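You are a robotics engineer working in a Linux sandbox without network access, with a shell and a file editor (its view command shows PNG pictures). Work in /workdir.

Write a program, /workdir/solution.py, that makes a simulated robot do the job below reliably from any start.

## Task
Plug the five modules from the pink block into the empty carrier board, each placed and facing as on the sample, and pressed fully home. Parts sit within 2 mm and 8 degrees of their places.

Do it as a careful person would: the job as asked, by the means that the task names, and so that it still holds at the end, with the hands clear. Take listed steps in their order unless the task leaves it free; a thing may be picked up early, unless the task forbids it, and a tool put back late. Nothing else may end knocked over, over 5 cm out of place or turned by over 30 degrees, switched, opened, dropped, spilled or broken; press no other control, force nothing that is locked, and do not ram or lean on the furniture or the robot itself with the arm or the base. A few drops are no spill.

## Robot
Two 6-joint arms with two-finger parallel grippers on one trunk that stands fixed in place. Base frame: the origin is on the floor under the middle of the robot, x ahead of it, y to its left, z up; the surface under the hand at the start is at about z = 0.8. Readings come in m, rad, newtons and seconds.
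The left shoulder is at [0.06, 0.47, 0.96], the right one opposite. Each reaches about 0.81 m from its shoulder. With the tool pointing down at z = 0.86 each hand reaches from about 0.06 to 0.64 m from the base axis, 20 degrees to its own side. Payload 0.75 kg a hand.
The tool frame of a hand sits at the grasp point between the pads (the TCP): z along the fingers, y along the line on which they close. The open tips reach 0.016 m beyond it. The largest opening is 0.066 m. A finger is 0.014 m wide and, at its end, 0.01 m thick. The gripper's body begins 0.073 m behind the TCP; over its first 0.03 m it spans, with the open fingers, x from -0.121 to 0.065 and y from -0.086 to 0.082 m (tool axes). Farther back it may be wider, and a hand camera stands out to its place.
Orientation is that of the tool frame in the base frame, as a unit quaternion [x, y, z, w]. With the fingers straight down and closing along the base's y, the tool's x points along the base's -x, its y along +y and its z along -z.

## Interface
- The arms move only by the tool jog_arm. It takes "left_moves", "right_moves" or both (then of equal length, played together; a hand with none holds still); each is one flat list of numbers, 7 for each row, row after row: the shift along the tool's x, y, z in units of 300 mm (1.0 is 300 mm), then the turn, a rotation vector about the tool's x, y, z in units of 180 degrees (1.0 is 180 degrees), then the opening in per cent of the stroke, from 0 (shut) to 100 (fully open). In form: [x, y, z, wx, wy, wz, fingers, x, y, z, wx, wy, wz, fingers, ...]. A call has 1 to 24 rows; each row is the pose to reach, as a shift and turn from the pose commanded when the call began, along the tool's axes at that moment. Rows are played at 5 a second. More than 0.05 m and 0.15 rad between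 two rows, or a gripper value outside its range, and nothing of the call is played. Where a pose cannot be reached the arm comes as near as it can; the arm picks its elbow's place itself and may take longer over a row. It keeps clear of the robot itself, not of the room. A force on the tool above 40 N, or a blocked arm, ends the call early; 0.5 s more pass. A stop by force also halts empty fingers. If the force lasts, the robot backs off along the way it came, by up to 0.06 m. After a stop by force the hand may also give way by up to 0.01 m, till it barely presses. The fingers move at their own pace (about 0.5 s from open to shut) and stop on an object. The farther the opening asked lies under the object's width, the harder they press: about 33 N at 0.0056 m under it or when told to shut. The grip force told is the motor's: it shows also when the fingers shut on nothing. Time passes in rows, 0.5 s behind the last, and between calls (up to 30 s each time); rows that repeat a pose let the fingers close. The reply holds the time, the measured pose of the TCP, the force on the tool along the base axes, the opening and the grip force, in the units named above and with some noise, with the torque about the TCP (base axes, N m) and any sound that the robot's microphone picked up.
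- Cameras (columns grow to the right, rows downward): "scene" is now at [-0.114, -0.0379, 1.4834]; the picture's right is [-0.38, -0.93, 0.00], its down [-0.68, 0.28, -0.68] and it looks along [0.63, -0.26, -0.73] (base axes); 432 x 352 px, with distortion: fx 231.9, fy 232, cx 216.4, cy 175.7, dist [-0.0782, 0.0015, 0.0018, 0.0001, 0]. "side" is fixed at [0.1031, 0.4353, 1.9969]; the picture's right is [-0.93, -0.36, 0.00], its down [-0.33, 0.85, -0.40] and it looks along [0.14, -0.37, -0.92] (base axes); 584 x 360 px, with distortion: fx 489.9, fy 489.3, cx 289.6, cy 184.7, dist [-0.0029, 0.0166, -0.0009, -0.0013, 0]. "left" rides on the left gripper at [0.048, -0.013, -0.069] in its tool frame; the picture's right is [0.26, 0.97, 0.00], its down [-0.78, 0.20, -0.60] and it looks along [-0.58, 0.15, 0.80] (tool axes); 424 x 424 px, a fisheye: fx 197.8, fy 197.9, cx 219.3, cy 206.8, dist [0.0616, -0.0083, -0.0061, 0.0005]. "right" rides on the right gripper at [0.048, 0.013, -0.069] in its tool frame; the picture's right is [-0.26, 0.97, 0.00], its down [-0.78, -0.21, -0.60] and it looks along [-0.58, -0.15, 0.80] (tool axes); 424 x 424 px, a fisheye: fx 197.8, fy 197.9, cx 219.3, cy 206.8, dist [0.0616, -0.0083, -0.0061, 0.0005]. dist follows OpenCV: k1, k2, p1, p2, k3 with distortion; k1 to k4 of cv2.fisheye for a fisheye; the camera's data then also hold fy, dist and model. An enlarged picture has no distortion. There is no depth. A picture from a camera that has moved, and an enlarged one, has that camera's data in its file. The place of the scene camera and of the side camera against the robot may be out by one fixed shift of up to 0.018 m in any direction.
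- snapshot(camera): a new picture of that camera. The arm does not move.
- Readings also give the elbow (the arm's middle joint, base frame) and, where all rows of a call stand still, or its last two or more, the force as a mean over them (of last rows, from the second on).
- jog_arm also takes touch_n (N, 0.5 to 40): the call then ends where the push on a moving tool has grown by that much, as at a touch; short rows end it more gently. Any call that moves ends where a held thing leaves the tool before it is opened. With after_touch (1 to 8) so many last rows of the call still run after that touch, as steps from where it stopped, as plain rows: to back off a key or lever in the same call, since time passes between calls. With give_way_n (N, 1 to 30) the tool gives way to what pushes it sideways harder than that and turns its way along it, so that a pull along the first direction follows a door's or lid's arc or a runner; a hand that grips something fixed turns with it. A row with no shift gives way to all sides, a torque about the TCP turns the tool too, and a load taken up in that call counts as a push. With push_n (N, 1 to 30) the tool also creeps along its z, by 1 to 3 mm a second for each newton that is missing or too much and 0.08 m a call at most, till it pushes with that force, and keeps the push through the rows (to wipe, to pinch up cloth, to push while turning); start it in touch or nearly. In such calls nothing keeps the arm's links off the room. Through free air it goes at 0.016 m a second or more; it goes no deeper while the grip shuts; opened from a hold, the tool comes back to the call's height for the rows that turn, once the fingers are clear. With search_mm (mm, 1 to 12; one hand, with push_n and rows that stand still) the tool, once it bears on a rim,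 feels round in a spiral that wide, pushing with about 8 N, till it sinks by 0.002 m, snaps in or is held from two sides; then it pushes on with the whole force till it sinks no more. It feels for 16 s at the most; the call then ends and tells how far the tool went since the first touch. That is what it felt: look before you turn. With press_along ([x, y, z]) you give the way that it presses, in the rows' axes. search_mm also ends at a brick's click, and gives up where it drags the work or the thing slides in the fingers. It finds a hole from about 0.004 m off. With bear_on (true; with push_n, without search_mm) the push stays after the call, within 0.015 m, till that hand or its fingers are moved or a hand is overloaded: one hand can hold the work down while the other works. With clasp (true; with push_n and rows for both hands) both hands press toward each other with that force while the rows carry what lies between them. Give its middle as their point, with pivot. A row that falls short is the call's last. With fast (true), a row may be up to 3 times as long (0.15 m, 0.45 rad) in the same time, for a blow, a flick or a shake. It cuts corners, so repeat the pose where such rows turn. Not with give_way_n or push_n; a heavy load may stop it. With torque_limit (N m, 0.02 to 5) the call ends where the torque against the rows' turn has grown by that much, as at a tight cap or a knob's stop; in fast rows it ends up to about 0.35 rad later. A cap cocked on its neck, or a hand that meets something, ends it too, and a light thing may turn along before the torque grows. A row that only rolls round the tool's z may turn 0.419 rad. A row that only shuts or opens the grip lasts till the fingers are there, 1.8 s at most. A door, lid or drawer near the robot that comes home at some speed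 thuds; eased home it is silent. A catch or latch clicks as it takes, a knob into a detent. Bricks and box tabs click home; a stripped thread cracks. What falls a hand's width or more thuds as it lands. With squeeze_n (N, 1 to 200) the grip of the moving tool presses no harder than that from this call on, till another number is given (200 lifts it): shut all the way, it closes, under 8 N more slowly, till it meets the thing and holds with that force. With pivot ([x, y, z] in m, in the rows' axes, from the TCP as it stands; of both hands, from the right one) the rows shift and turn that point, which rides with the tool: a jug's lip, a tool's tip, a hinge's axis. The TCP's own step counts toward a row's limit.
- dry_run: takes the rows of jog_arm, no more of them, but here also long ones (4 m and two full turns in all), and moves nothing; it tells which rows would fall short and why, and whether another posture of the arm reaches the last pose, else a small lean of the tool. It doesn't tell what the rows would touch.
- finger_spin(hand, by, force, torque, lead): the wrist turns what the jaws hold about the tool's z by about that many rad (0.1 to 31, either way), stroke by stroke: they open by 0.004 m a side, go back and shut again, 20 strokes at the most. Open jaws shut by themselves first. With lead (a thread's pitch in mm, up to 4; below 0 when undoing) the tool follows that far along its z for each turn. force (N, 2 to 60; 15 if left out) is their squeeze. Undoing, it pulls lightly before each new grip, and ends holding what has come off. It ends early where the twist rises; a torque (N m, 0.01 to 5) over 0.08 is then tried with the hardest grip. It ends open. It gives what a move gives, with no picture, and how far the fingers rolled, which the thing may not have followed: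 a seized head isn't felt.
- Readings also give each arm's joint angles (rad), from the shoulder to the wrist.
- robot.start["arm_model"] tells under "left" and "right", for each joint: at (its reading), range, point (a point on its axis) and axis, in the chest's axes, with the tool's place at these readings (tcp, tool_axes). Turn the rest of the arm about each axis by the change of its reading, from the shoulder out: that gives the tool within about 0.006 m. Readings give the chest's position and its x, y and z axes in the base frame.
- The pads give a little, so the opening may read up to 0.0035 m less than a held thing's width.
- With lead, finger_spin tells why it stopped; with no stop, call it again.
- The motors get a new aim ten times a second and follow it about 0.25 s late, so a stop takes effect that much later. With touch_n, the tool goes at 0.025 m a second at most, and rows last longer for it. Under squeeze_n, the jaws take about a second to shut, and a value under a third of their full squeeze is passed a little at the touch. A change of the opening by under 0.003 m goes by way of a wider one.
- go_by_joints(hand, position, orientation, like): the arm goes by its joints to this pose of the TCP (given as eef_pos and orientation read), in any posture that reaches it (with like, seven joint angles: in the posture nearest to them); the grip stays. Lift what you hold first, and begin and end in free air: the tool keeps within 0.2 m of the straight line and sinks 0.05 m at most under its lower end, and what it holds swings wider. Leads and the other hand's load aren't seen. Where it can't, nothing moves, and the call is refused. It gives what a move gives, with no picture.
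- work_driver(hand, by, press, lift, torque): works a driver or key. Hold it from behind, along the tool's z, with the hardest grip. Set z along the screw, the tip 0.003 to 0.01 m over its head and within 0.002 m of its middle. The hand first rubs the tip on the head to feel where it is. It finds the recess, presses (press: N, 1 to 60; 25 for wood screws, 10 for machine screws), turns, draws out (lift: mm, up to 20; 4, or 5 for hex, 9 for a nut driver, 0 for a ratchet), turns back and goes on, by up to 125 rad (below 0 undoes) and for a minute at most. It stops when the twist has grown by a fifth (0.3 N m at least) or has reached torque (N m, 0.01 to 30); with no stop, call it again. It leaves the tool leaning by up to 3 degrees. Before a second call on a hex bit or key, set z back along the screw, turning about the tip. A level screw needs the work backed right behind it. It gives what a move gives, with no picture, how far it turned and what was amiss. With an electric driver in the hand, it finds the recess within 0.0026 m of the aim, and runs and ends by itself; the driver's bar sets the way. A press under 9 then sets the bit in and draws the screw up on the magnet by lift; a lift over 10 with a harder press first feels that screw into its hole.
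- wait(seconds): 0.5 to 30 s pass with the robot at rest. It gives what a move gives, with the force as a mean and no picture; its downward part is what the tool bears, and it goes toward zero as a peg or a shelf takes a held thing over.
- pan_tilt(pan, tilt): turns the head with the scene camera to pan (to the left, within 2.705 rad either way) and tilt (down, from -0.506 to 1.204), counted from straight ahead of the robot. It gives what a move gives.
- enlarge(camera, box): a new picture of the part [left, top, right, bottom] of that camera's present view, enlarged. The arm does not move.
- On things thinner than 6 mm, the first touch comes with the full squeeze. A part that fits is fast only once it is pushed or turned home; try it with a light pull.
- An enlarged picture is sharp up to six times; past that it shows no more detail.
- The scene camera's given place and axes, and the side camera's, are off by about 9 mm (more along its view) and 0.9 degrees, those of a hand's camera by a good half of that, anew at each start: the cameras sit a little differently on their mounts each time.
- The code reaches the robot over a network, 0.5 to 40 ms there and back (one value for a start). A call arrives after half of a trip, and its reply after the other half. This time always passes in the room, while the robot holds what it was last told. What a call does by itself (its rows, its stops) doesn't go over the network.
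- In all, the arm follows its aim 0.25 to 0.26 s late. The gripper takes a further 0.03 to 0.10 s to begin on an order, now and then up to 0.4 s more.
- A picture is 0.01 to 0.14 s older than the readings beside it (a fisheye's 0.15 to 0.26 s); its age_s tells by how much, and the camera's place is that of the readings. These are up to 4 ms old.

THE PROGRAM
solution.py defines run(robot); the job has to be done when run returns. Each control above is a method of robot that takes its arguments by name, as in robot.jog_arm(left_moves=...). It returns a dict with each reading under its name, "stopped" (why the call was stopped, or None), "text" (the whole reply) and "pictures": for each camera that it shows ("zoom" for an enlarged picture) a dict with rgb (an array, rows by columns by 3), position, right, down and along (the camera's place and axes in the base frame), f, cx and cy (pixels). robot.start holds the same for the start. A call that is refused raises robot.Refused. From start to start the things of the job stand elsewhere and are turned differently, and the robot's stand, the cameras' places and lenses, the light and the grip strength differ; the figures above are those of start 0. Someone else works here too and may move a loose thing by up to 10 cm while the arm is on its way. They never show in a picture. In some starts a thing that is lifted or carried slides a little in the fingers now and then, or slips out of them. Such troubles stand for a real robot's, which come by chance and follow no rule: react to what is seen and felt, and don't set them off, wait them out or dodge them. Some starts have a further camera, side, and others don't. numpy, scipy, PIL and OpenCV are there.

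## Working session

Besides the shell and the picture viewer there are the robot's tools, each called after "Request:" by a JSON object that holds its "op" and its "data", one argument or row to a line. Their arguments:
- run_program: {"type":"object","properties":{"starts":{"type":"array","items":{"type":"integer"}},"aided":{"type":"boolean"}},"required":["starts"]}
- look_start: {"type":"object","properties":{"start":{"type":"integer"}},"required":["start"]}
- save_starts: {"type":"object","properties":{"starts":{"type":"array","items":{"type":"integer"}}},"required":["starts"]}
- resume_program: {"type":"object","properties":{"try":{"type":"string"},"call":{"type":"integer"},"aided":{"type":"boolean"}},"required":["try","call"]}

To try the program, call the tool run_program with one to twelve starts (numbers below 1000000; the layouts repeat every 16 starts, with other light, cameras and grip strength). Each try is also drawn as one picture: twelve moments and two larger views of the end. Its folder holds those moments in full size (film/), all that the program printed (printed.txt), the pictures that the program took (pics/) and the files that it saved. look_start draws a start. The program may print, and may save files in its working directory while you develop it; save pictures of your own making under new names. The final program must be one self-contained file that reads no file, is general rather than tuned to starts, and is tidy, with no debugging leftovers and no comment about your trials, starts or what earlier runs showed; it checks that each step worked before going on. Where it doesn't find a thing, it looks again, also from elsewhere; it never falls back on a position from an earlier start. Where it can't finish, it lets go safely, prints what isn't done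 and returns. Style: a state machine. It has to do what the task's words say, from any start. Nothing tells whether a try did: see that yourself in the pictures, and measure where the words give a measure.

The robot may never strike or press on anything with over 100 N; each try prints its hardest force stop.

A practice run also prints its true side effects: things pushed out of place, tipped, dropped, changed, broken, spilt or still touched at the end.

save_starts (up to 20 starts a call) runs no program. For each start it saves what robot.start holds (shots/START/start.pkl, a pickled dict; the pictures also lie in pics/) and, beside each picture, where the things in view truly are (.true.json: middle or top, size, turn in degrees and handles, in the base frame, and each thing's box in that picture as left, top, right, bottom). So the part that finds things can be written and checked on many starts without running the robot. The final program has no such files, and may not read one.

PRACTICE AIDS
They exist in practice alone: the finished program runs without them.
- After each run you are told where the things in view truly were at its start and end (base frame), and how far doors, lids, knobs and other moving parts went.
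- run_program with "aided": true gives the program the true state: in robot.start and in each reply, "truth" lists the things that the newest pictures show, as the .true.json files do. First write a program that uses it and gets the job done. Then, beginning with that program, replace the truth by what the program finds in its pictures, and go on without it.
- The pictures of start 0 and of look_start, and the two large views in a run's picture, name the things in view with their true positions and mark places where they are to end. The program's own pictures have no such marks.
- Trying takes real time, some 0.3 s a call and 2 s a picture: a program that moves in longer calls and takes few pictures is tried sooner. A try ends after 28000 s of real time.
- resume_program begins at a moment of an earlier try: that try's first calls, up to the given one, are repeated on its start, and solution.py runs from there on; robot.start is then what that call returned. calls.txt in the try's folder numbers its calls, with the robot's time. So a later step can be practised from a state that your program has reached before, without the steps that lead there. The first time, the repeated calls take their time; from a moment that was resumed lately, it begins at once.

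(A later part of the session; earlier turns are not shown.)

View /workdir/v/s0_left.png

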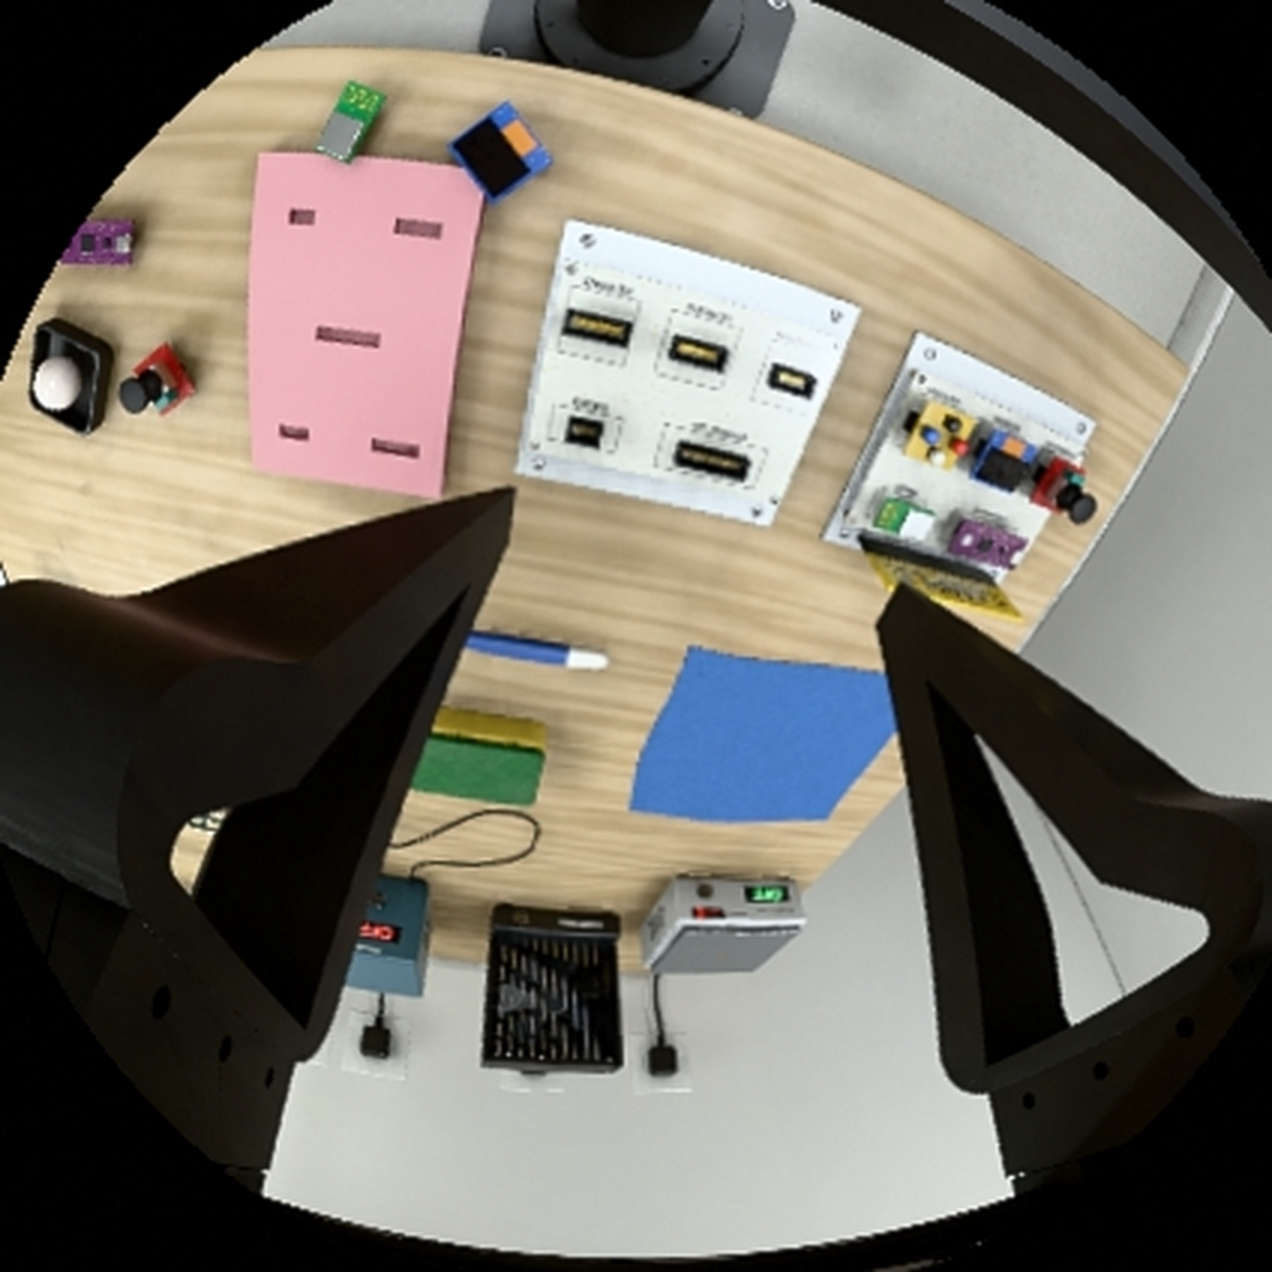

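View /workdir/v/s0_scene.png

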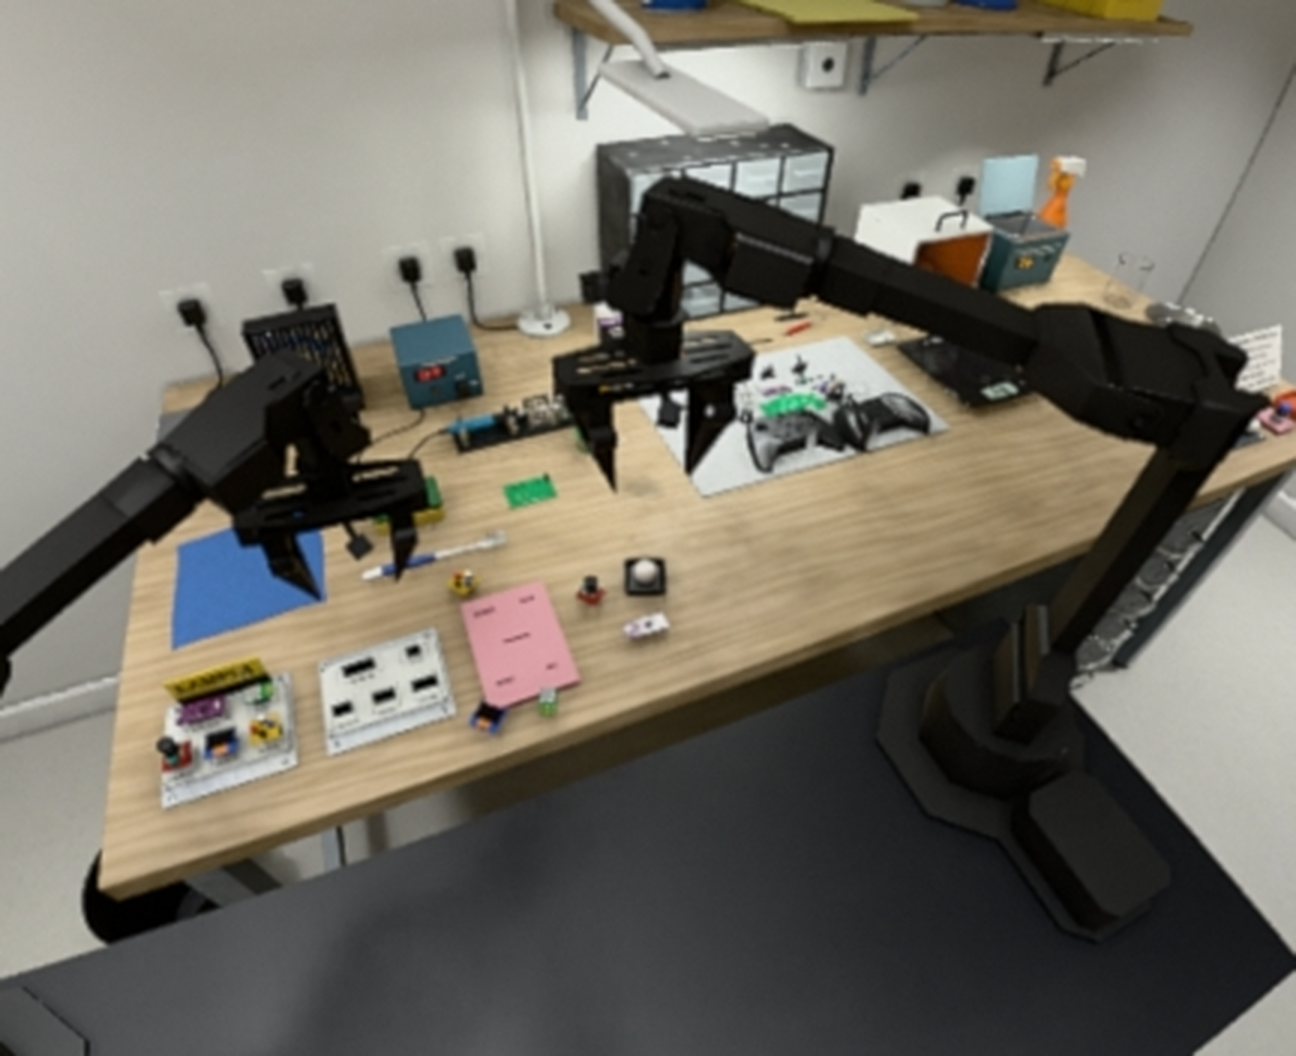

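```bash
cd /workdir; python3 -c "
import json,glob,pickle
for s in range(16):
    th={}
    for f in glob.glob(f'shots/{s}/pics/*.true.json'):
        for t in json.load(open(f))['things']: th[t['name']]=t
    d=pickle.load(open(f'shots/{s}/start.pkl','rb'))
    print('---',s,d['left_eef_pos'],d['right_eef_pos'],d['head pan, tilt'], d['chest position'], {c:p['rgb'].shape for c,p in d['pictures'].items()})
    for n,t in sorted(th.items()):
        if any(k in n for k in ['brush','sponge','cloth','lead b']): continue
        print('   ',n,t['centre'],t.get('size'),t.get('yaw'),t.get('tilt'),t.get('foot_top_z'))
"
```

```text
--- 0 [0.3491, 0.059, 1.0139] [0.2938, -0.1986, 1.1117] [-0.387, 0.824] [-0.0, 0.0001, 0.96] {'scene': (352, 432, 3), 'right': (424, 424, 3), 'left': (424, 424, 3), 'side': (360, 584, 3)}
    black parts tray [0.413, -0.242, 0.808] [0.054, 0.054, 0.016] -110.0 0 [0.8, 0.816]
    blue screen module [0.292, -0.011, 0.807] [0.032, 0.03, 0.015] -132.0 0 [0.8, 0.815]
    green radio module [0.286, -0.076, 0.808] [0.032, 0.018, 0.015] 161.0 0 [0.8, 0.815]
    pink antistatic block [0.378, -0.066, 0.804] [0.104, 0.156, 0.009] -90.0 0 [0.8, 0.809]
    purple controller module [0.34, -0.213, 0.808] [0.052, 0.022, 0.015] -92.0 0 [0.8, 0.815]
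    red thumbstick module [0.41, -0.169, 0.819] [0.028, 0.03, 0.038] 124.0 0 [0.8, 0.838]
    white trackball [0.413, -0.242, 0.818] [0.028, 0.028, 0.028] -110.0 0 [0.804, 0.832]
    yellow keypad module [0.487, -0.026, 0.81] [0.03, 0.03, 0.02] -149.0 0 [0.8, 0.82]
--- 1 [0.298, 0.1924, 1.1361] [0.3525, -0.0332, 1.0137] [-0.202, 1.162] [0.0002, 0.0001, 0.9601] {'scene': (352, 432, 3), 'right': (424, 424, 3), 'left': (424, 424, 3), 'side': (360, 584, 3)}
    black parts tray [0.35, -0.136, 0.808] [0.054, 0.054, 0.016] -68.0 0 [0.8, 0.816]
    blue screen module [0.243, 0.091, 0.807] [0.032, 0.03, 0.015] -107.0 0 [0.8, 0.815]
    green radio module [0.233, -0.005, 0.808] [0.032, 0.018, 0.015] -76.0 0 [0.8, 0.815]
    iron rest [0.73, -0.068, 0.82] [0.195, 0.06, 0.041] -90.0 0 [0.8, 0.841]
    pink antistatic block [0.328, 0.034, 0.804] [0.104, 0.156, 0.009] -90.0 0 [0.8, 0.809]
    purple controller module [0.457, 0.095, 0.808] [0.052, 0.022, 0.015] -111.0 0 [0.8, 0.815]
    red thumbstick module [0.243, -0.087, 0.819] [0.028, 0.03, 0.038] 114.0 0 [0.8, 0.838]
    solder reel [0.647, -0.18, 0.813] [0.072, 0.058, 0.026] -90.0 0 [0.8, 0.826]
    soldering iron [0.73, -0.05, 0.828] [0.2, 0.024, 0.021] -90.0 0 [0.818, 0.839]
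    white trackball [0.35, -0.136, 0.818] [0.028, 0.028, 0.028] -68.0 0 [0.804, 0.832]
    yellow keypad module [0.355, 0.107, 0.809] [0.03, 0.03, 0.02] 131.0 38 [0.792, 0.826]
--- 2 [0.3272, 0.1357, 1.0559] [0.368, -0.1989, 1.0155] [-0.037, 0.754] [0.0001, 0.0003, 0.96] {'scene': (352, 432, 3), 'right': (424, 424, 3), 'left': (424, 424, 3), 'side': (360, 584, 3)}
    black parts tray [0.505, -0.125, 0.808] [0.054, 0.054, 0.016] -89.0 0 [0.8, 0.816]
    blue screen module [0.431, 0.093, 0.811] [0.032, 0.03, 0.015] -154.0 0 [0.804, 0.819]
    direction pad [0.586, -0.487, 0.827] None None None None
    gamepad front shell [0.586, -0.506, 0.814] [0.159, 0.105, 0.023] -90.0 0 [0.803, 0.826]
    green radio module [0.284, 0.072, 0.808] [0.032, 0.018, 0.015] -50.0 0 [0.8, 0.815]
    pink antistatic block [0.378, -0.016, 0.804] [0.104, 0.156, 0.009] -90.0 0 [0.8, 0.809]
    purple controller module [0.502, -0.06, 0.808] [0.052, 0.022, 0.015] 23.0 0 [0.8, 0.815]
    red thumbstick module [0.37, -0.151, 0.819] [0.028, 0.03, 0.038] -140.0 0 [0.8, 0.838]
    solder reel [0.697, -0.23, 0.813] [0.072, 0.058, 0.026] -90.0 0 [0.8, 0.826]
    thumbstick cap [0.664, -0.47, 0.811] [0.025, 0.025, 0.016] -90.0 0 [0.803, 0.819]
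    white trackball [0.505, -0.125, 0.818] [0.028, 0.028, 0.028] -89.0 0 [0.804, 0.832]
    yellow keypad module [0.307, -0.144, 0.81] [0.03, 0.03, 0.02] -42.0 0 [0.8, 0.82]
--- 3 [0.2891, 0.0251, 1.0415] [0.3912, -0.3712, 1.042] [-0.148, 0.822] [-0.0001, 0.0, 0.96] {'scene': (352, 432, 3), 'right': (424, 424, 3), 'left': (424, 424, 3), 'side': (360, 584, 3)}
    black parts tray [0.452, -0.319, 0.808] [0.054, 0.054, 0.016] -56.0 0 [0.8, 0.816]
    blue screen module [0.45, -0.046, 0.807] [0.032, 0.03, 0.015] -92.0 0 [0.8, 0.815]
    gamepad front shell [0.586, -0.656, 0.814] [0.159, 0.105, 0.023] -90.0 0 [0.803, 0.826]
    green radio module [0.501, -0.178, 0.808] [0.032, 0.018, 0.015] -15.0 0 [0.8, 0.815]
    pink antistatic block [0.378, -0.166, 0.804] [0.104, 0.156, 0.009] -90.0 0 [0.8, 0.809]
    purple controller module [0.495, -0.103, 0.808] [0.052, 0.022, 0.015] 170.0 0 [0.8, 0.815]
    red thumbstick module [0.321, -0.274, 0.819] [0.028, 0.03, 0.038] -164.0 0 [0.8, 0.838]
    solder reel [0.697, -0.38, 0.813] [0.072, 0.058, 0.026] -90.0 0 [0.8, 0.826]
    thumbstick cap [0.664, -0.62, 0.811] [0.025, 0.025, 0.016] -90.0 0 [0.803, 0.819]
    white trackball [0.452, -0.319, 0.818] [0.028, 0.028, 0.028] -56.0 0 [0.804, 0.832]
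    yellow keypad module [0.377, -0.342, 0.81] [0.03, 0.03, 0.02] -99.0 0 [0.8, 0.82]
--- 4 [0.3396, 0.1008, 1.0145] [0.3769, -0.1808, 1.0152] [-0.019, 0.792] [0.0, -0.0, 0.96] {'scene': (352, 432, 3), 'right': (424, 424, 3), 'left': (424, 424, 3), 'side': (360, 584, 3)}
    black parts tray [0.492, -0.22, 0.808] [0.054, 0.054, 0.016] -108.0 0 [0.8, 0.816]
    blue screen module [0.378, -0.027, 0.807] [0.032, 0.03, 0.015] -146.0 0 [0.8, 0.815]
    green radio module [0.555, -0.16, 0.808] [0.032, 0.018, 0.015] -1.0 0 [0.8, 0.815]
    pink antistatic block [0.478, -0.066, 0.804] [0.104, 0.156, 0.009] -90.0 0 [0.8, 0.809]
    purple controller module [0.408, -0.205, 0.808] [0.052, 0.022, 0.015] -64.0 0 [0.8, 0.815]
    red thumbstick module [0.589, 0.053, 0.819] [0.028, 0.03, 0.038] -80.0 0 [0.8, 0.838]
    white trackball [0.492, -0.22, 0.818] [0.028, 0.028, 0.028] -108.0 0 [0.804, 0.832]
    yellow keypad module [0.597, -0.043, 0.81] [0.03, 0.03, 0.02] 32.0 0 [0.8, 0.82]
--- 5 [0.3247, 0.1415, 1.0153] [0.3133, -0.1652, 1.0522] [0.159, 1.038] [0.0, 0.0, 0.9603] {'scene': (352, 432, 3), 'right': (424, 424, 3), 'left': (424, 424, 3), 'side': (360, 584, 3)}
    black parts tray [0.388, -0.208, 0.808] [0.054, 0.054, 0.016] -88.0 0 [0.8, 0.816]
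    blue screen module [0.442, 0.078, 0.807] [0.032, 0.03, 0.015] 36.0 0 [0.8, 0.815]
    green radio module [0.442, -0.027, 0.808] [0.032, 0.018, 0.015] 90.0 0 [0.8, 0.815]
    pink antistatic block [0.328, -0.066, 0.804] [0.104, 0.156, 0.009] -90.0 0 [0.8, 0.809]
    purple controller module [0.295, -0.184, 0.808] [0.052, 0.022, 0.015] -22.0 0 [0.8, 0.815]
    red thumbstick module [0.22, -0.046, 0.819] [0.028, 0.03, 0.038] 0.0 0 [0.8, 0.838]
    solder reel [0.647, -0.28, 0.813] [0.072, 0.058, 0.026] -90.0 0 [0.8, 0.826]
    white trackball [0.388, -0.208, 0.818] [0.028, 0.028, 0.028] -88.0 0 [0.804, 0.832]
    yellow keypad module [0.243, 0.041, 0.81] [0.03, 0.03, 0.02] -170.0 0 [0.8, 0.82]
--- 6 [0.3473, 0.0685, 1.0142] [0.3563, -0.2956, 1.0936] [-0.222, 0.881] [-0.0001, 0.0, 0.9599] {'scene': (352, 432, 3), 'right': (424, 424, 3), 'left': (424, 424, 3), 'side': (360, 584, 3)}
    black parts tray [0.531, -0.289, 0.808] [0.054, 0.054, 0.016] -77.0 0 [0.8, 0.816]
    blue screen module [0.321, -0.154, 0.807] [0.032, 0.03, 0.015] 96.0 0 [0.8, 0.815]
    green radio module [0.422, -0.228, 0.808] [0.032, 0.018, 0.015] -34.0 0 [0.8, 0.815]
    pink antistatic block [0.428, -0.166, 0.804] [0.104, 0.156, 0.009] -90.0 0 [0.8, 0.809]
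    purple controller module [0.448, -0.308, 0.808] [0.052, 0.022, 0.015] 129.0 0 [0.8, 0.815]
    red thumbstick module [0.545, -0.13, 0.819] [0.028, 0.03, 0.038] 31.0 0 [0.8, 0.838]
    white trackball [0.531, -0.289, 0.818] [0.028, 0.028, 0.028] -77.0 0 [0.804, 0.832]
    yellow keypad module [0.509, 0.07, 0.81] [0.03, 0.03, 0.02] 155.0 0 [0.8, 0.82]
--- 7 [0.3498, 0.0563, 1.0132] [0.301, -0.1869, 1.1196] [-0.117, 0.789] [0.0001, 0.0001, 0.9602] {'scene': (352, 432, 3), 'right': (424, 424, 3), 'left': (424, 424, 3), 'side': (360, 584, 3)}
    black parts tray [0.471, -0.223, 0.808] [0.054, 0.054, 0.016] -89.0 0 [0.8, 0.816]
    blue screen module [0.392, -0.216, 0.807] [0.032, 0.03, 0.015] -160.0 0 [0.8, 0.815]
    green radio module [0.472, -0.003, 0.808] [0.032, 0.018, 0.015] 117.0 0 [0.8, 0.815]
    pink antistatic block [0.378, -0.116, 0.804] [0.104, 0.156, 0.009] -90.0 0 [0.8, 0.809]
    purple controller module [0.271, -0.07, 0.808] [0.052, 0.022, 0.015] 94.0 0 [0.8, 0.815]
    red thumbstick module [0.498, -0.08, 0.819] [0.028, 0.03, 0.038] -135.0 0 [0.8, 0.838]
    white trackball [0.471, -0.223, 0.818] [0.028, 0.028, 0.028] -89.0 0 [0.804, 0.832]
    yellow keypad module [0.32, -0.243, 0.81] [0.03, 0.03, 0.02] -172.0 0 [0.8, 0.82]
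--- 8 [0.3447, 0.0813, 1.014] [0.2981, -0.192, 1.0881] [0.016, 0.906] [0.0001, -0.0001, 0.96] {'scene': (352, 432, 3), 'right': (424, 424, 3), 'left': (424, 424, 3), 'side': (360, 584, 3)}
    black parts tray [0.487, -0.215, 0.808] [0.054, 0.054, 0.016] -101.0 0 [0.8, 0.816]
    blue screen module [0.334, 0.022, 0.807] [0.032, 0.03, 0.015] 166.0 0 [0.8, 0.815]
    green radio module [0.346, -0.217, 0.808] [0.032, 0.018, 0.015] 174.0 0 [0.8, 0.815]
    pink antistatic block [0.428, -0.066, 0.804] [0.104, 0.156, 0.009] -90.0 0 [0.8, 0.809]
    purple controller module [0.536, -0.104, 0.808] [0.052, 0.022, 0.015] 56.0 0 [0.8, 0.815]
    red thumbstick module [0.325, -0.12, 0.819] [0.028, 0.03, 0.038] 48.0 0 [0.8, 0.838]
    white trackball [0.487, -0.215, 0.818] [0.028, 0.028, 0.028] -101.0 0 [0.804, 0.832]
    yellow keypad module [0.526, 0.052, 0.81] [0.03, 0.03, 0.02] 138.0 0 [0.8, 0.82]
--- 9 [0.3331, 0.1216, 1.0508] [0.324, -0.1416, 1.0644] [-0.321, 0.864] [-0.0002, -0.0, 0.96] {'scene': (352, 432, 3), 'right': (424, 424, 3), 'left': (424, 424, 3), 'side': (360, 584, 3)}
    black parts tray [0.525, -0.214, 0.808] [0.054, 0.054, 0.016] -62.0 0 [0.8, 0.816]
    blue screen module [0.336, -0.075, 0.807] [0.032, 0.03, 0.015] 110.0 0 [0.8, 0.815]
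    green radio module [0.521, -0.139, 0.808] [0.032, 0.018, 0.015] 162.0 0 [0.8, 0.815]
    pink antistatic block [0.428, -0.066, 0.804] [0.104, 0.156, 0.009] -90.0 0 [0.8, 0.809]
    purple controller module [0.542, -0.017, 0.808] [0.052, 0.022, 0.015] -6.0 0 [0.8, 0.815]
    red thumbstick module [0.317, 0.018, 0.812] [0.028, 0.03, 0.038] 19.0 101 [0.795, 0.83]
    white trackball [0.525, -0.214, 0.818] [0.028, 0.028, 0.028] -62.0 0 [0.804, 0.832]
    yellow keypad module [0.554, 0.071, 0.81] [0.03, 0.03, 0.02] 61.0 0 [0.8, 0.82]
--- 10 [0.377, 0.182, 1.0162] [0.3258, -0.1391, 1.0149] [-0.098, 1.005] [-0.0001, -0.0001, 0.9599] {'scene': (352, 432, 3), 'right': (424, 424, 3), 'left': (424, 424, 3), 'side': (360, 584, 3)}
    black parts tray [0.482, -0.133, 0.808] [0.054, 0.054, 0.016] -109.0 0 [0.8, 0.816]
    blue screen module [0.493, 0.069, 0.807] [0.032, 0.03, 0.015] 99.0 0 [0.8, 0.815]
    green radio module [0.315, 0.054, 0.808] [0.032, 0.018, 0.015] 5.0 0 [0.8, 0.815]
    pink antistatic block [0.378, -0.016, 0.804] [0.104, 0.156, 0.009] -90.0 0 [0.8, 0.809]
    purple controller module [0.489, 0.127, 0.808] [0.052, 0.022, 0.015] 164.0 0 [0.8, 0.815]
    red thumbstick module [0.498, -0.069, 0.819] [0.028, 0.03, 0.038] -90.0 0 [0.8, 0.838]
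    solder reel [0.697, -0.23, 0.813] [0.072, 0.058, 0.026] -90.0 0 [0.8, 0.826]
    white trackball [0.482, -0.133, 0.818] [0.028, 0.028, 0.028] -109.0 0 [0.804, 0.832]
    yellow keypad module [0.347, -0.128, 0.81] [0.03, 0.03, 0.02] 39.0 0 [0.8, 0.82]
--- 11 [0.3613, 0.2102, 1.0158] [0.2692, -0.1082, 1.0767] [0.257, 0.902] [-0.0001, 0.0001, 0.96] {'scene': (352, 432, 3), 'right': (424, 424, 3), 'left': (424, 424, 3), 'side': (360, 584, 3)}
    black parts tray [0.603, -0.102, 0.808] [0.054, 0.054, 0.016] -72.0 0 [0.8, 0.816]
    blue screen module [0.372, -0.015, 0.807] [0.032, 0.03, 0.015] 10.0 0 [0.8, 0.815]
    green radio module [0.384, 0.139, 0.808] [0.032, 0.018, 0.015] 88.0 0 [0.8, 0.815]
    pink antistatic block [0.478, 0.034, 0.804] [0.104, 0.156, 0.009] -90.0 0 [0.8, 0.809]
    purple controller module [0.444, -0.04, 0.808] [0.052, 0.022, 0.015] 104.0 0 [0.8, 0.815]
    red thumbstick module [0.592, 0.031, 0.819] [0.028, 0.03, 0.038] -163.0 0 [0.8, 0.838]
    white trackball [0.603, -0.102, 0.818] [0.028, 0.028, 0.028] -72.0 0 [0.804, 0.832]
    yellow keypad module [0.402, -0.108, 0.81] [0.03, 0.03, 0.02] -46.0 0 [0.8, 0.82]
--- 12 [0.3348, 0.2907, 1.0797] [0.2896, -0.0218, 1.0567] [0.304, 0.951] [0.0, 0.0, 0.9602] {'scene': (352, 432, 3), 'right': (424, 424, 3), 'left': (424, 424, 3), 'side': (360, 584, 3)}
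    black parts tray [0.449, -0.109, 0.808] [0.054, 0.054, 0.016] -88.0 0 [0.8, 0.816]
    blue screen module [0.238, 0.032, 0.807] [0.032, 0.03, 0.015] 1.0 0 [0.8, 0.815]
    green radio module [0.249, 0.125, 0.808] [0.032, 0.018, 0.015] 68.0 0 [0.8, 0.815]
    pink antistatic block [0.328, 0.034, 0.804] [0.104, 0.156, 0.009] -90.0 0 [0.8, 0.809]
    purple controller module [0.332, -0.084, 0.808] [0.052, 0.022, 0.015] 174.0 0 [0.8, 0.815]
    red thumbstick module [0.353, 0.094, 0.819] [0.028, 0.03, 0.038] -159.0 0 [0.8, 0.838]
    white trackball [0.449, -0.109, 0.818] [0.028, 0.028, 0.028] -88.0 0 [0.804, 0.832]
    yellow keypad module [0.44, 0.156, 0.81] [0.03, 0.03, 0.02] 34.0 0 [0.8, 0.82]
--- 13 [0.305, 0.1817, 1.0808] [0.335, -0.1142, 1.0147] [0.009, 0.721] [0.0001, 0.0002, 0.9601] {'scene': (352, 432, 3), 'right': (424, 424, 3), 'left': (424, 424, 3), 'side': (360, 584, 3)}
    black parts tray [0.554, -0.123, 0.808] [0.054, 0.054, 0.016] -105.0 0 [0.8, 0.816]
    blue screen module [0.446, 0.048, 0.807] [0.032, 0.03, 0.015] -159.0 0 [0.8, 0.815]
    green radio module [0.327, 0.03, 0.808] [0.032, 0.018, 0.015] 109.0 0 [0.8, 0.815]
    pink antistatic block [0.444, -0.016, 0.804] [0.104, 0.156, 0.009] -91.0 0 [0.8, 0.809]
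    purple controller module [0.543, 0.229, 0.808] [0.052, 0.022, 0.015] 68.0 0 [0.8, 0.815]
    red thumbstick module [0.559, -0.019, 0.819] [0.028, 0.03, 0.038] -178.0 0 [0.8, 0.838]
    white trackball [0.554, -0.123, 0.818] [0.028, 0.028, 0.028] -105.0 0 [0.804, 0.832]
    yellow keypad module [0.481, -0.118, 0.81] [0.03, 0.03, 0.02] -163.0 0 [0.8, 0.82]
--- 14 [0.3352, 0.114, 1.0363] [0.3282, -0.1331, 1.0151] [-0.237, 0.915] [0.0001, 0.0001, 0.96] {'scene': (352, 432, 3), 'right': (424, 424, 3), 'left': (424, 424, 3), 'side': (360, 584, 3)}
    black parts tray [0.544, -0.171, 0.808] [0.054, 0.054, 0.016] -93.0 0 [0.8, 0.816]
    blue screen module [0.547, -0.045, 0.807] [0.032, 0.03, 0.015] 4.0 0 [0.8, 0.815]
    green radio module [0.336, 0.022, 0.808] [0.032, 0.018, 0.015] -68.0 0 [0.8, 0.815]
    pink antistatic block [0.428, -0.066, 0.804] [0.104, 0.156, 0.009] -90.0 0 [0.8, 0.809]
    purple controller module [0.424, -0.168, 0.808] [0.052, 0.022, 0.015] -153.0 0 [0.8, 0.815]
    red thumbstick module [0.435, -0.007, 0.819] [0.028, 0.03, 0.038] -167.0 0 [0.8, 0.838]
    white trackball [0.544, -0.171, 0.818] [0.028, 0.028, 0.028] -93.0 0 [0.804, 0.832]
    yellow keypad module [0.55, 0.059, 0.81] [0.03, 0.03, 0.02] -81.0 0 [0.8, 0.82]
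--- 15 [0.3205, 0.1513, 1.0597] [0.3248, -0.1394, 1.0615] [-0.056, 0.904] [0.0002, 0.0, 0.9599] {'scene': (352, 432, 3), 'right': (424, 424, 3), 'left': (424, 424, 3), 'side': (360, 584, 3)}
    black parts tray [0.402, -0.153, 0.808] [0.054, 0.054, 0.016] -103.0 0 [0.8, 0.816]
    blue screen module [0.353, -0.085, 0.807] [0.032, 0.03, 0.015] -21.0 0 [0.8, 0.815]
    green radio module [0.302, 0.086, 0.808] [0.032, 0.018, 0.015] -94.0 0 [0.8, 0.815]
    pink antistatic block [0.381, -0.011, 0.804] [0.104, 0.156, 0.009] -88.0 0 [0.8, 0.809]
    purple controller module [0.293, -0.149, 0.808] [0.052, 0.022, 0.015] 56.0 0 [0.8, 0.815]
    red thumbstick module [0.272, -0.062, 0.819] [0.028, 0.03, 0.038] -69.0 0 [0.8, 0.838]
    white trackball [0.402, -0.153, 0.818] [0.028, 0.028, 0.028] -103.0 0 [0.804, 0.832]
    yellow keypad module [0.378, 0.054, 0.809] [0.03, 0.03, 0.02] 169.0 38 [0.792, 0.826]
```

```bash
cd /workdir; python3 -c "
from PIL import Image
for k in range(2):
  W=Image.new('RGB',(424*4,424*2))
  for i in range(8):
    W.paste(Image.open(f'shots/{k*8+i}/pics/000_left.png'),(424*(i%4),424*(i//4)))
  W.save(f'v/left_all{k}.png')
W=Image.new('RGB',(432*4,352*4))
for i in range(16):
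    W.paste(Image.open(f'shots/{i}/pics/000_scene.png'),(432*(i%4),352*(i//4)))
W.save(f'v/scene_all.png')
"
```

```text
(no output)
```

View /workdir/v/left_all0.png

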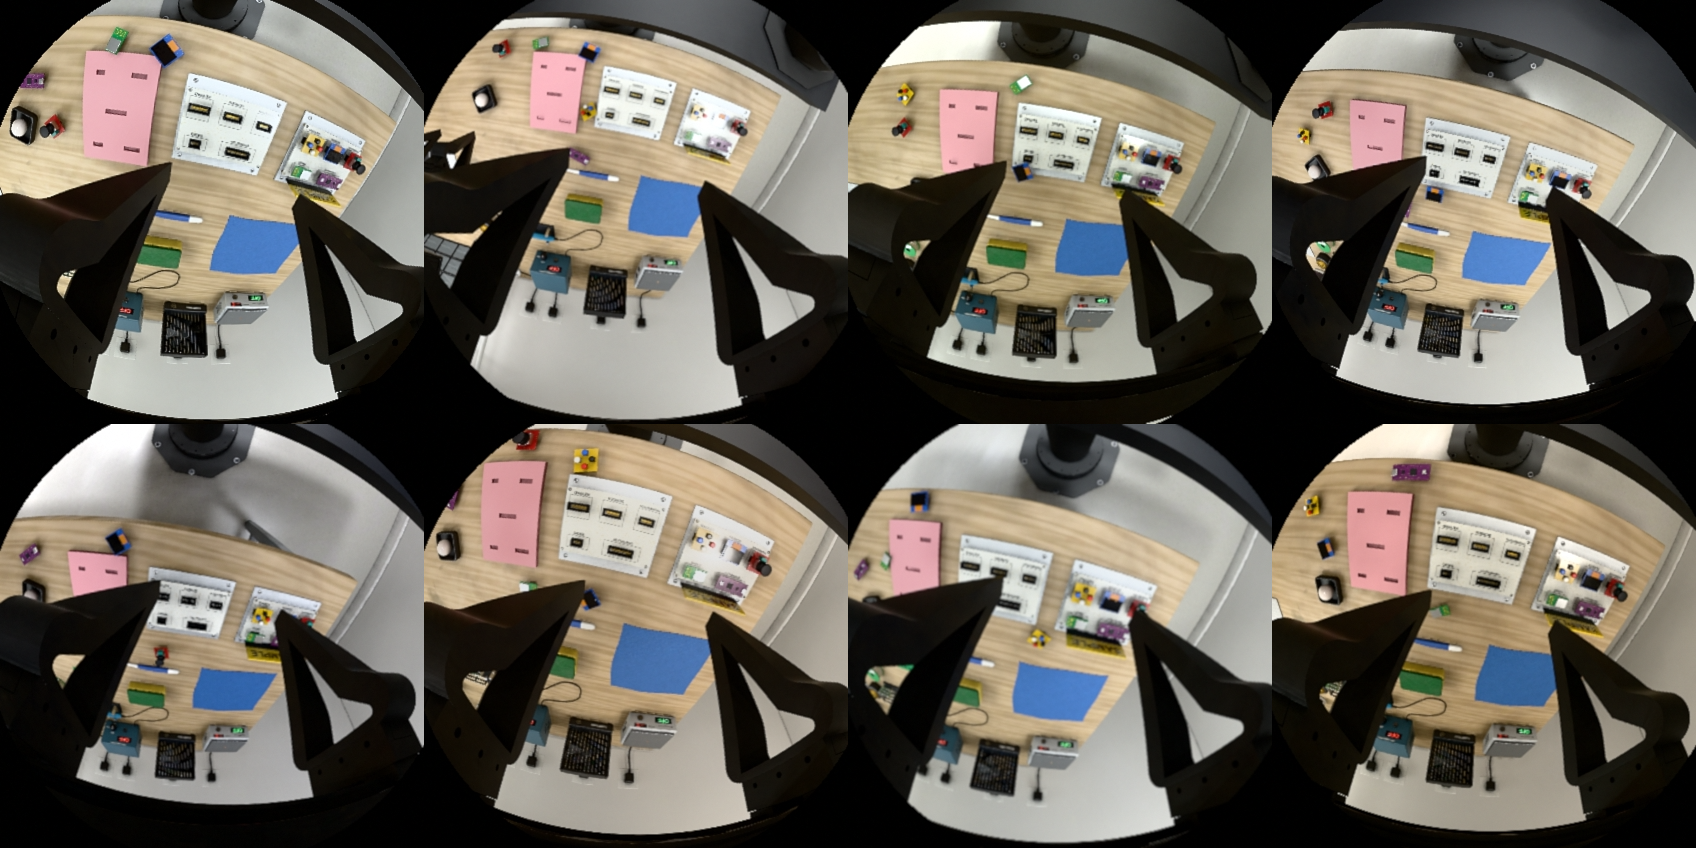

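View /workdir/v/left_all1.png

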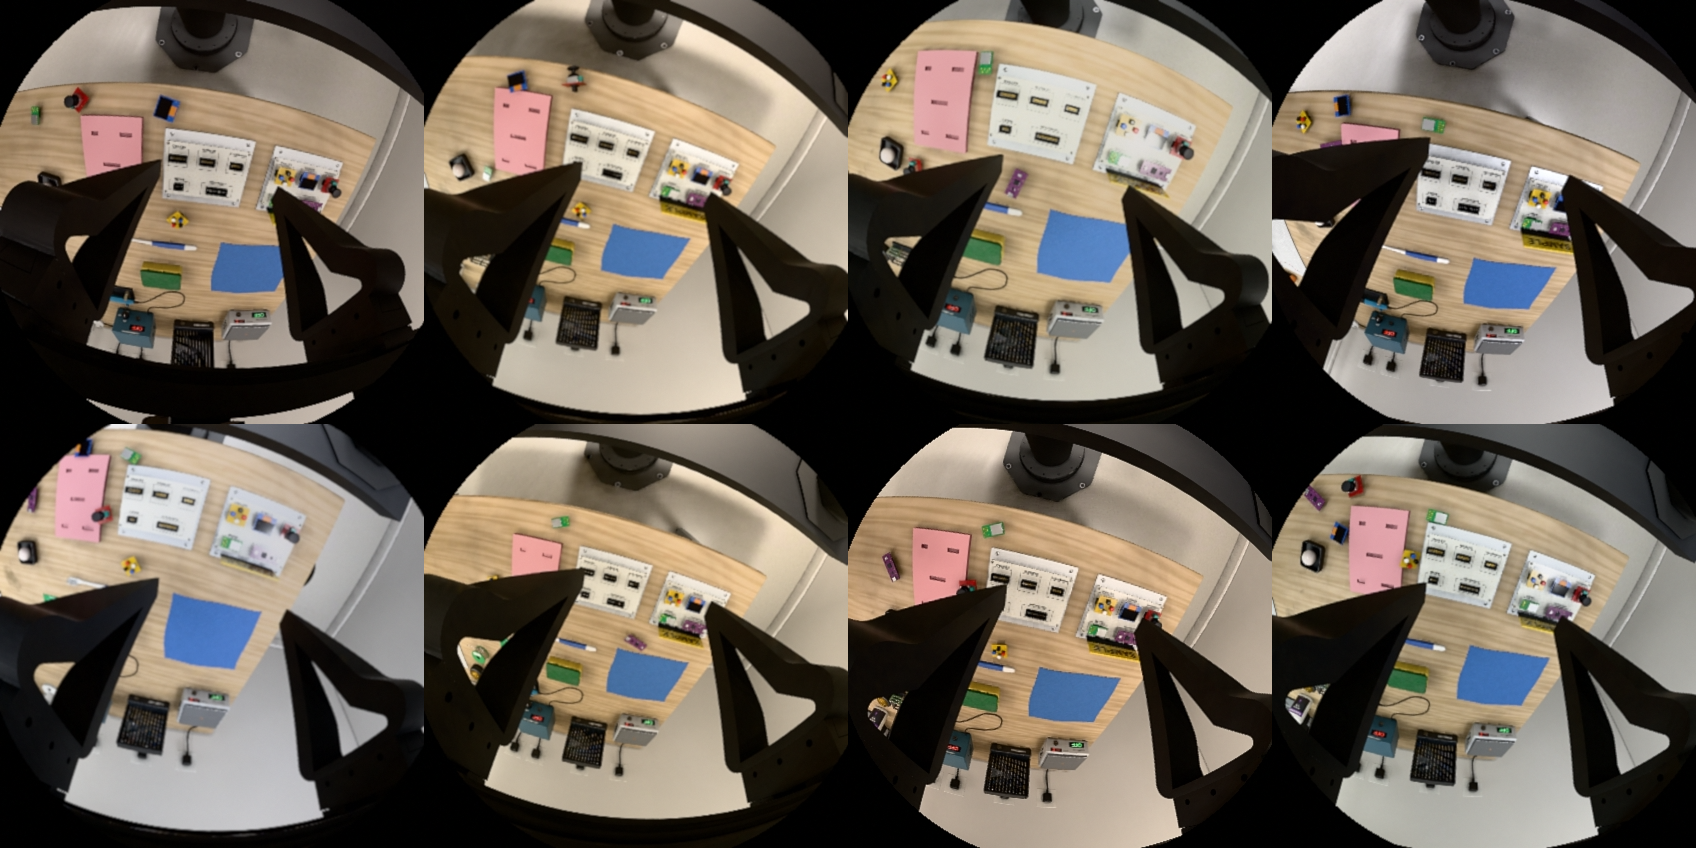

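View /workdir/v/scene_all.png

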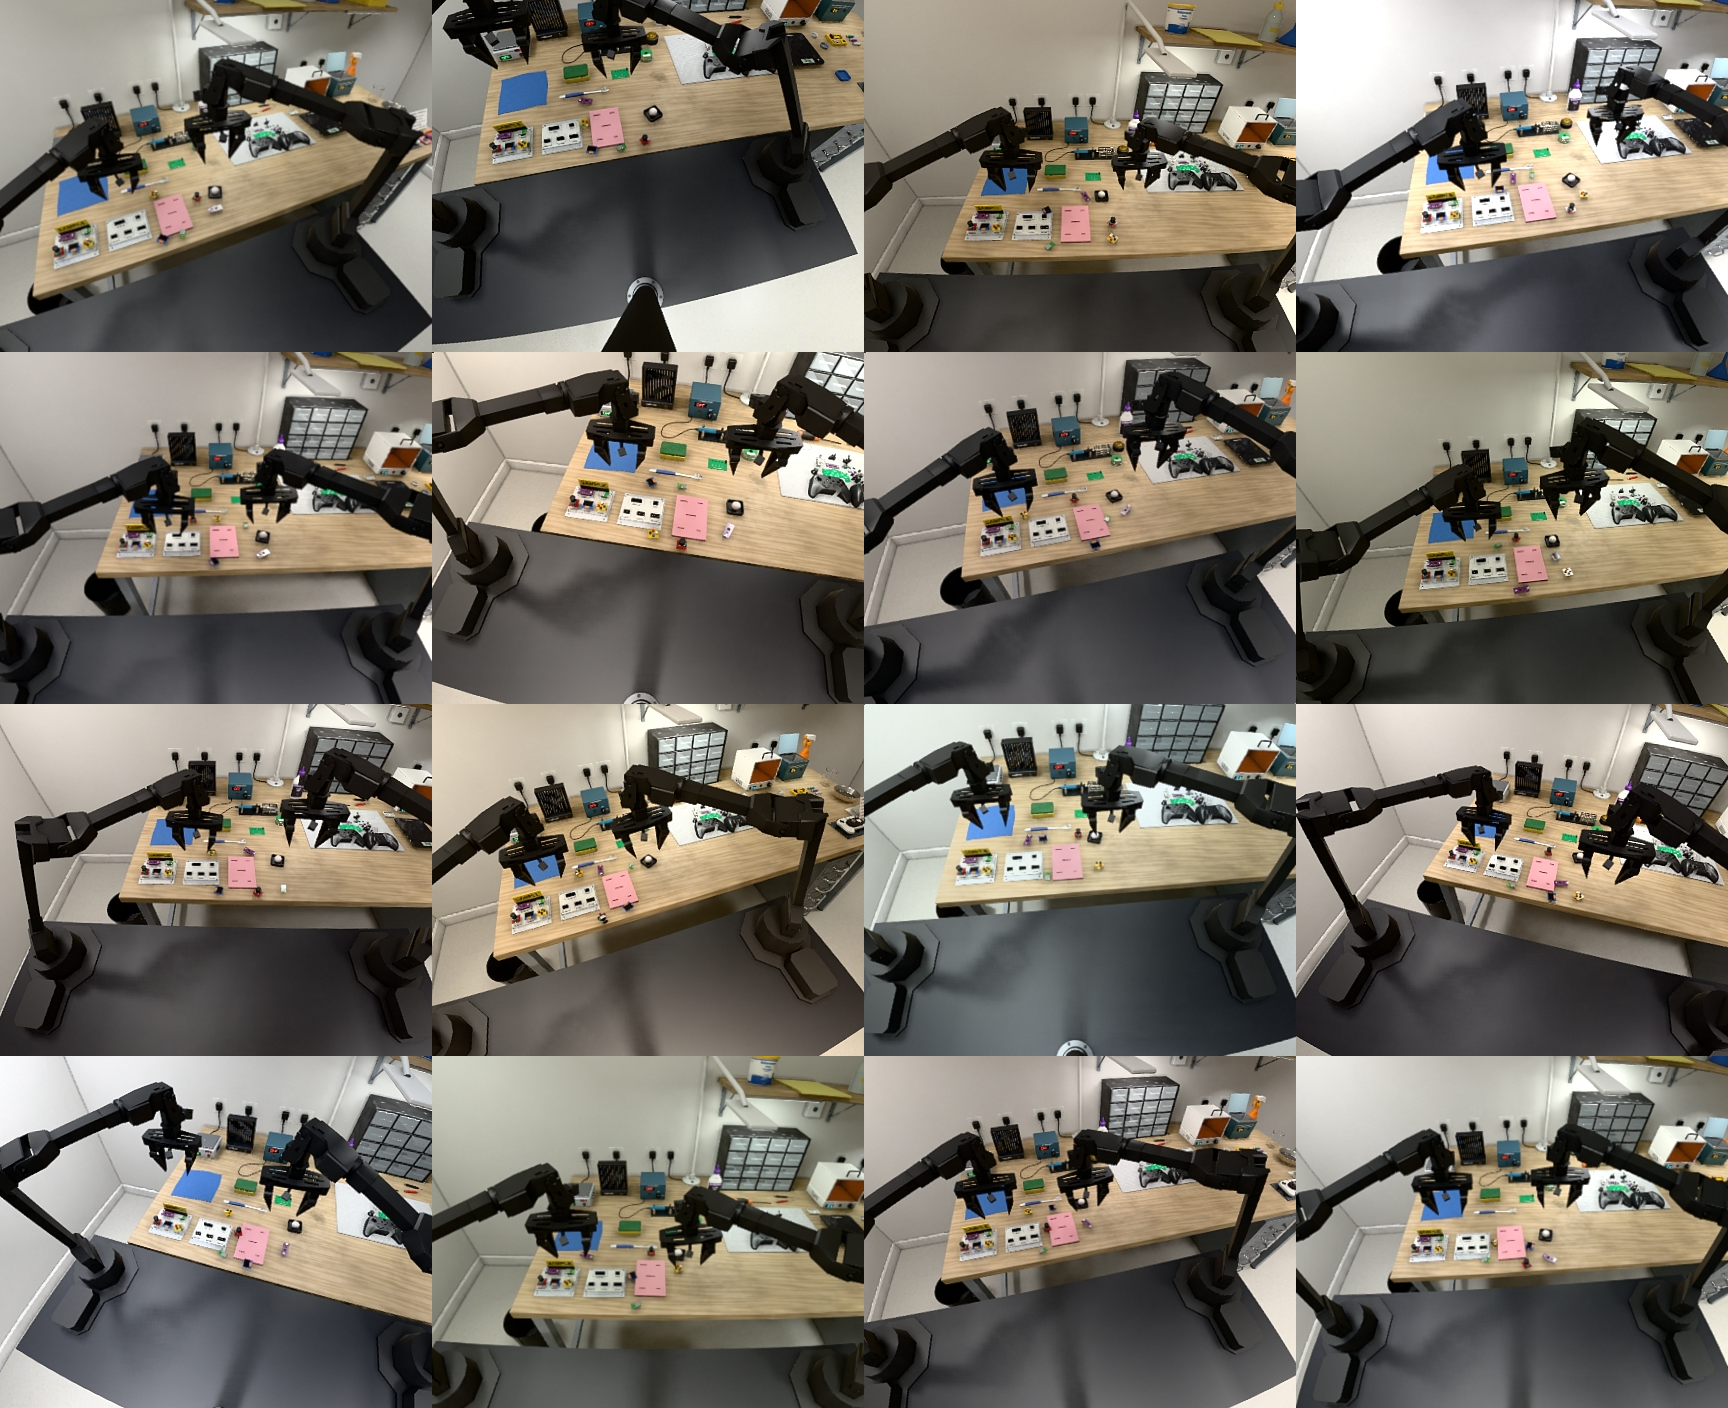

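```bash
cd /workdir; cat > solution.py <<'EOF'
import numpy as np, time, os, sys
from scipy.spatial.transform import Rotation as Rot
def run(robot):
    print(dir(robot)); print(os.getcwd())
    print(robot.start.get('truth'))
    r=robot.enlarge(camera='left',box=[170,60,290,180])
    print(r['text']); print({c:{a:(b if a!='rgb' else b.shape) for a,b in p.items()} for c,p in r['pictures'].items()})
    r=robot.enlarge(camera='left',box=[270,100,380,210])
    r=robot.enlarge(camera='left',box=[90,10,200,120])
    r=robot.enlarge(camera='side',box=[170,230,250,320])
    r=robot.enlarge(camera='scene',box=[40,200,110,275])
    rows=[]
    for i in range(1,4): rows+= [0,0,0.03*i/0.3,0,0,0,100]
    r=robot.jog_arm(left_moves=rows)
    print(r['text']); print(r.keys()); print({c:{a:(b if a!='rgb' else b.shape) for a,b in p.items()} for c,p in r['pictures'].items()})
    r=robot.snapshot(camera='left')
    print(r['text'])
    r=robot.enlarge(camera='left',box=[150,60,330,240])
    r=robot.wait(seconds=1.0)
    print(r['text'])
    r=robot.dry_run(left_moves=[0,0,0.1,0,0,0,100])
    print(r)
EOF
```

```text
(no output)
```

Request:
{"op": "run_program", "data": {
  "starts": [0],
  "aided": true
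}}

```text
start 0: the program ran to its end; ended at 3 s after 10 calls; force stops 0; side effects: none; picture: runs/002_start0/film.png
truly, at the start (base frame, m): purple controller module middle [0.34, -0.213, 0.808], turned -92.0 degrees; green radio module middle [0.286, -0.076, 0.808], turned 161.0 degrees; red thumbstick module middle [0.41, -0.169, 0.819], turned 124.0 degrees; blue screen module middle [0.292, -0.011, 0.807], turned -132.0 degrees; yellow keypad module middle [0.487, -0.026, 0.81], turned -149.0 degrees; pink antistatic block middle [0.378, -0.066, 0.804], turned -90.0 degrees; flux brush middle [0.55, 0.0, 0.808], turned -90.0 degrees; white trackball middle [0.413, -0.242, 0.818], turned -110.0 degrees; black parts tray middle [0.413, -0.242, 0.808], turned -110.0 degrees; sponge middle [0.65, 0.02, 0.816]; bench cloth middle [0.623, 0.238, 0.801]; small green lead board middle [0.63, -0.15, 0.804], turned -90.0 degrees
truly, at the end (base frame, m): purple controller module middle [0.34, -0.213, 0.808], turned -92.0 degrees; green radio module middle [0.286, -0.076, 0.808], turned 161.0 degrees; red thumbstick module middle [0.41, -0.169, 0.819], turned 124.0 degrees; blue screen module middle [0.292, -0.011, 0.807], turned -132.0 degrees; yellow keypad module middle [0.487, -0.026, 0.81], turned -149.0 degrees; pink antistatic block middle [0.378, -0.066, 0.804], turned -90.0 degrees; flux brush middle [0.55, 0.0, 0.808], turned -90.0 degrees; sponge middle [0.65, 0.02, 0.816]; white trackball middle [0.413, -0.242, 0.818], turned -110.0 degrees; black parts tray middle [0.413, -0.242, 0.808], turned -110.0 degrees; bench cloth middle [0.623, 0.238, 0.801]; small green lead board middle [0.63, -0.15, 0.804], turned -90.0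 degrees
56]
left_elbow: [0.1792, 0.2966, 1.1825]
right_eef_pos: [0.294, -0.1987, 1.1116]
right_orientation: [-0.001, 1.0, -0.004, -0.002]
right_force: [1.4, 1.6, 0.7]
right_mean force: [1.91, 2.01, 2.34]
right_ft_torque: [-0.1, 0.16, 0.02]
right_finger_gap: 0.0661
right_grasp_force: 0.0
right_joint angles: [0.862, 0.017, 0.0, 1.379, -0.003, 1.756, 0.859]
right_elbow: [0.0986, -0.421, 1.259]
chest position: [-0.0, 0.0001, 0.96]
chest axes: [[1.0, 0.0, 0.0], [0.0, 1.0, 0.0], [0.0, 0.0, 1.0]]
head pan, tilt: [-0.387, 0.824]
{'stopped': None, 'text': 'every row is in reach', 'every row is in reach': '', 'truth': [{'name': 'purple controller module', 'centre': [0.34, -0.213, 0.808], 'size': [0.052, 0.022, 0.015], 'yaw': -92.0, 'tilt': 0, 'foot_top_z': [0.8, 0.815]}, {'name': 'green radio module', 'centre': [0.286, -0.076, 0.808], 'size': [0.032, 0.018, 0.015], 'yaw': 161.0, 'tilt': 0, 'foot_top_z': [0.8, 0.815]}, {'name': 'red thumbstick module', 'centre': [0.41, -0.169, 0.819], 'size': [0.028, 0.03, 0.038], 'yaw': 124.0, 'tilt': 0, 'foot_top_z': [0.8, 0.838]}, {'name': 'blue screen module', 'centre': [0.292, -0.011, 0.807], 'size': [0.032, 0.03, 0.015], 'yaw': -132.0, 'tilt': 0, 'foot_top_z': [0.8, 0.815]}, {'name': 'yellow keypad module', 'centre': [0.487, -0.026, 0.81], 'size': [0.03, 0.03, 0.02], 'yaw': -149.0, 'tilt': 0, 'foot_top_z': [0.8, 0.82]}, {'name': 'pink antistatic block', 'centre': [0.378, -0.066, 0.804], 'size': [0.104, 0.156, 0.009], 'yaw': -90.0, 'tilt': 0, 'foot_top_z': [0.8, 0.809]}, {'name': 'flux brush', 'centre': [0.55, 0.0, 0.808], 'size': [0.19, 0.015, 0.017], 'yaw': -90.0, 'tilt': 0, 'foot_top_z': [0.8, 0.817], 'handles': [[0.55, 0.038, 0.804]]}, {'name': 'sponge', 'centre': [0.65, 0.02, 0.816], 'corners': [[0.68, -0.025, 0.803], [0.68, 0.065, 0.803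], [0.62, 0.065, 0.803], [0.62, -0.025, 0.829]], 'top_z': 0.832}, {'name': 'white trackball', 'centre': [0.413, -0.242, 0.818], 'size': [0.028, 0.028, 0.028], 'yaw': -110.0, 'tilt': 0, 'foot_top_z': [0.804, 0.832]}, {'name': 'black parts tray', 'centre': [0.413, -0.242, 0.808], 'size': [0.054, 0.054, 0.016], 'yaw': -110.0, 'tilt': 0, 'foot_top_z': [0.8, 0.816]}, {'name': 'bench cloth', 'centre': [0.623, 0.238, 0.801], 'corners': [[0.718, 0.149, 0.801], [0.71, 0.336, 0.801], [0.522, 0.33, 0.801], [0.53, 0.143, 0.801]], 'top_z': 0.802}, {'name': 'small green lead board', 'centre': [0.63, -0.15, 0.804], 'size': [0.07, 0.05, 0.008], 'yaw': -90.0, 'tilt': 0, 'foot_top_z': [0.8, 0.808]}], 'pictures': {}}
```

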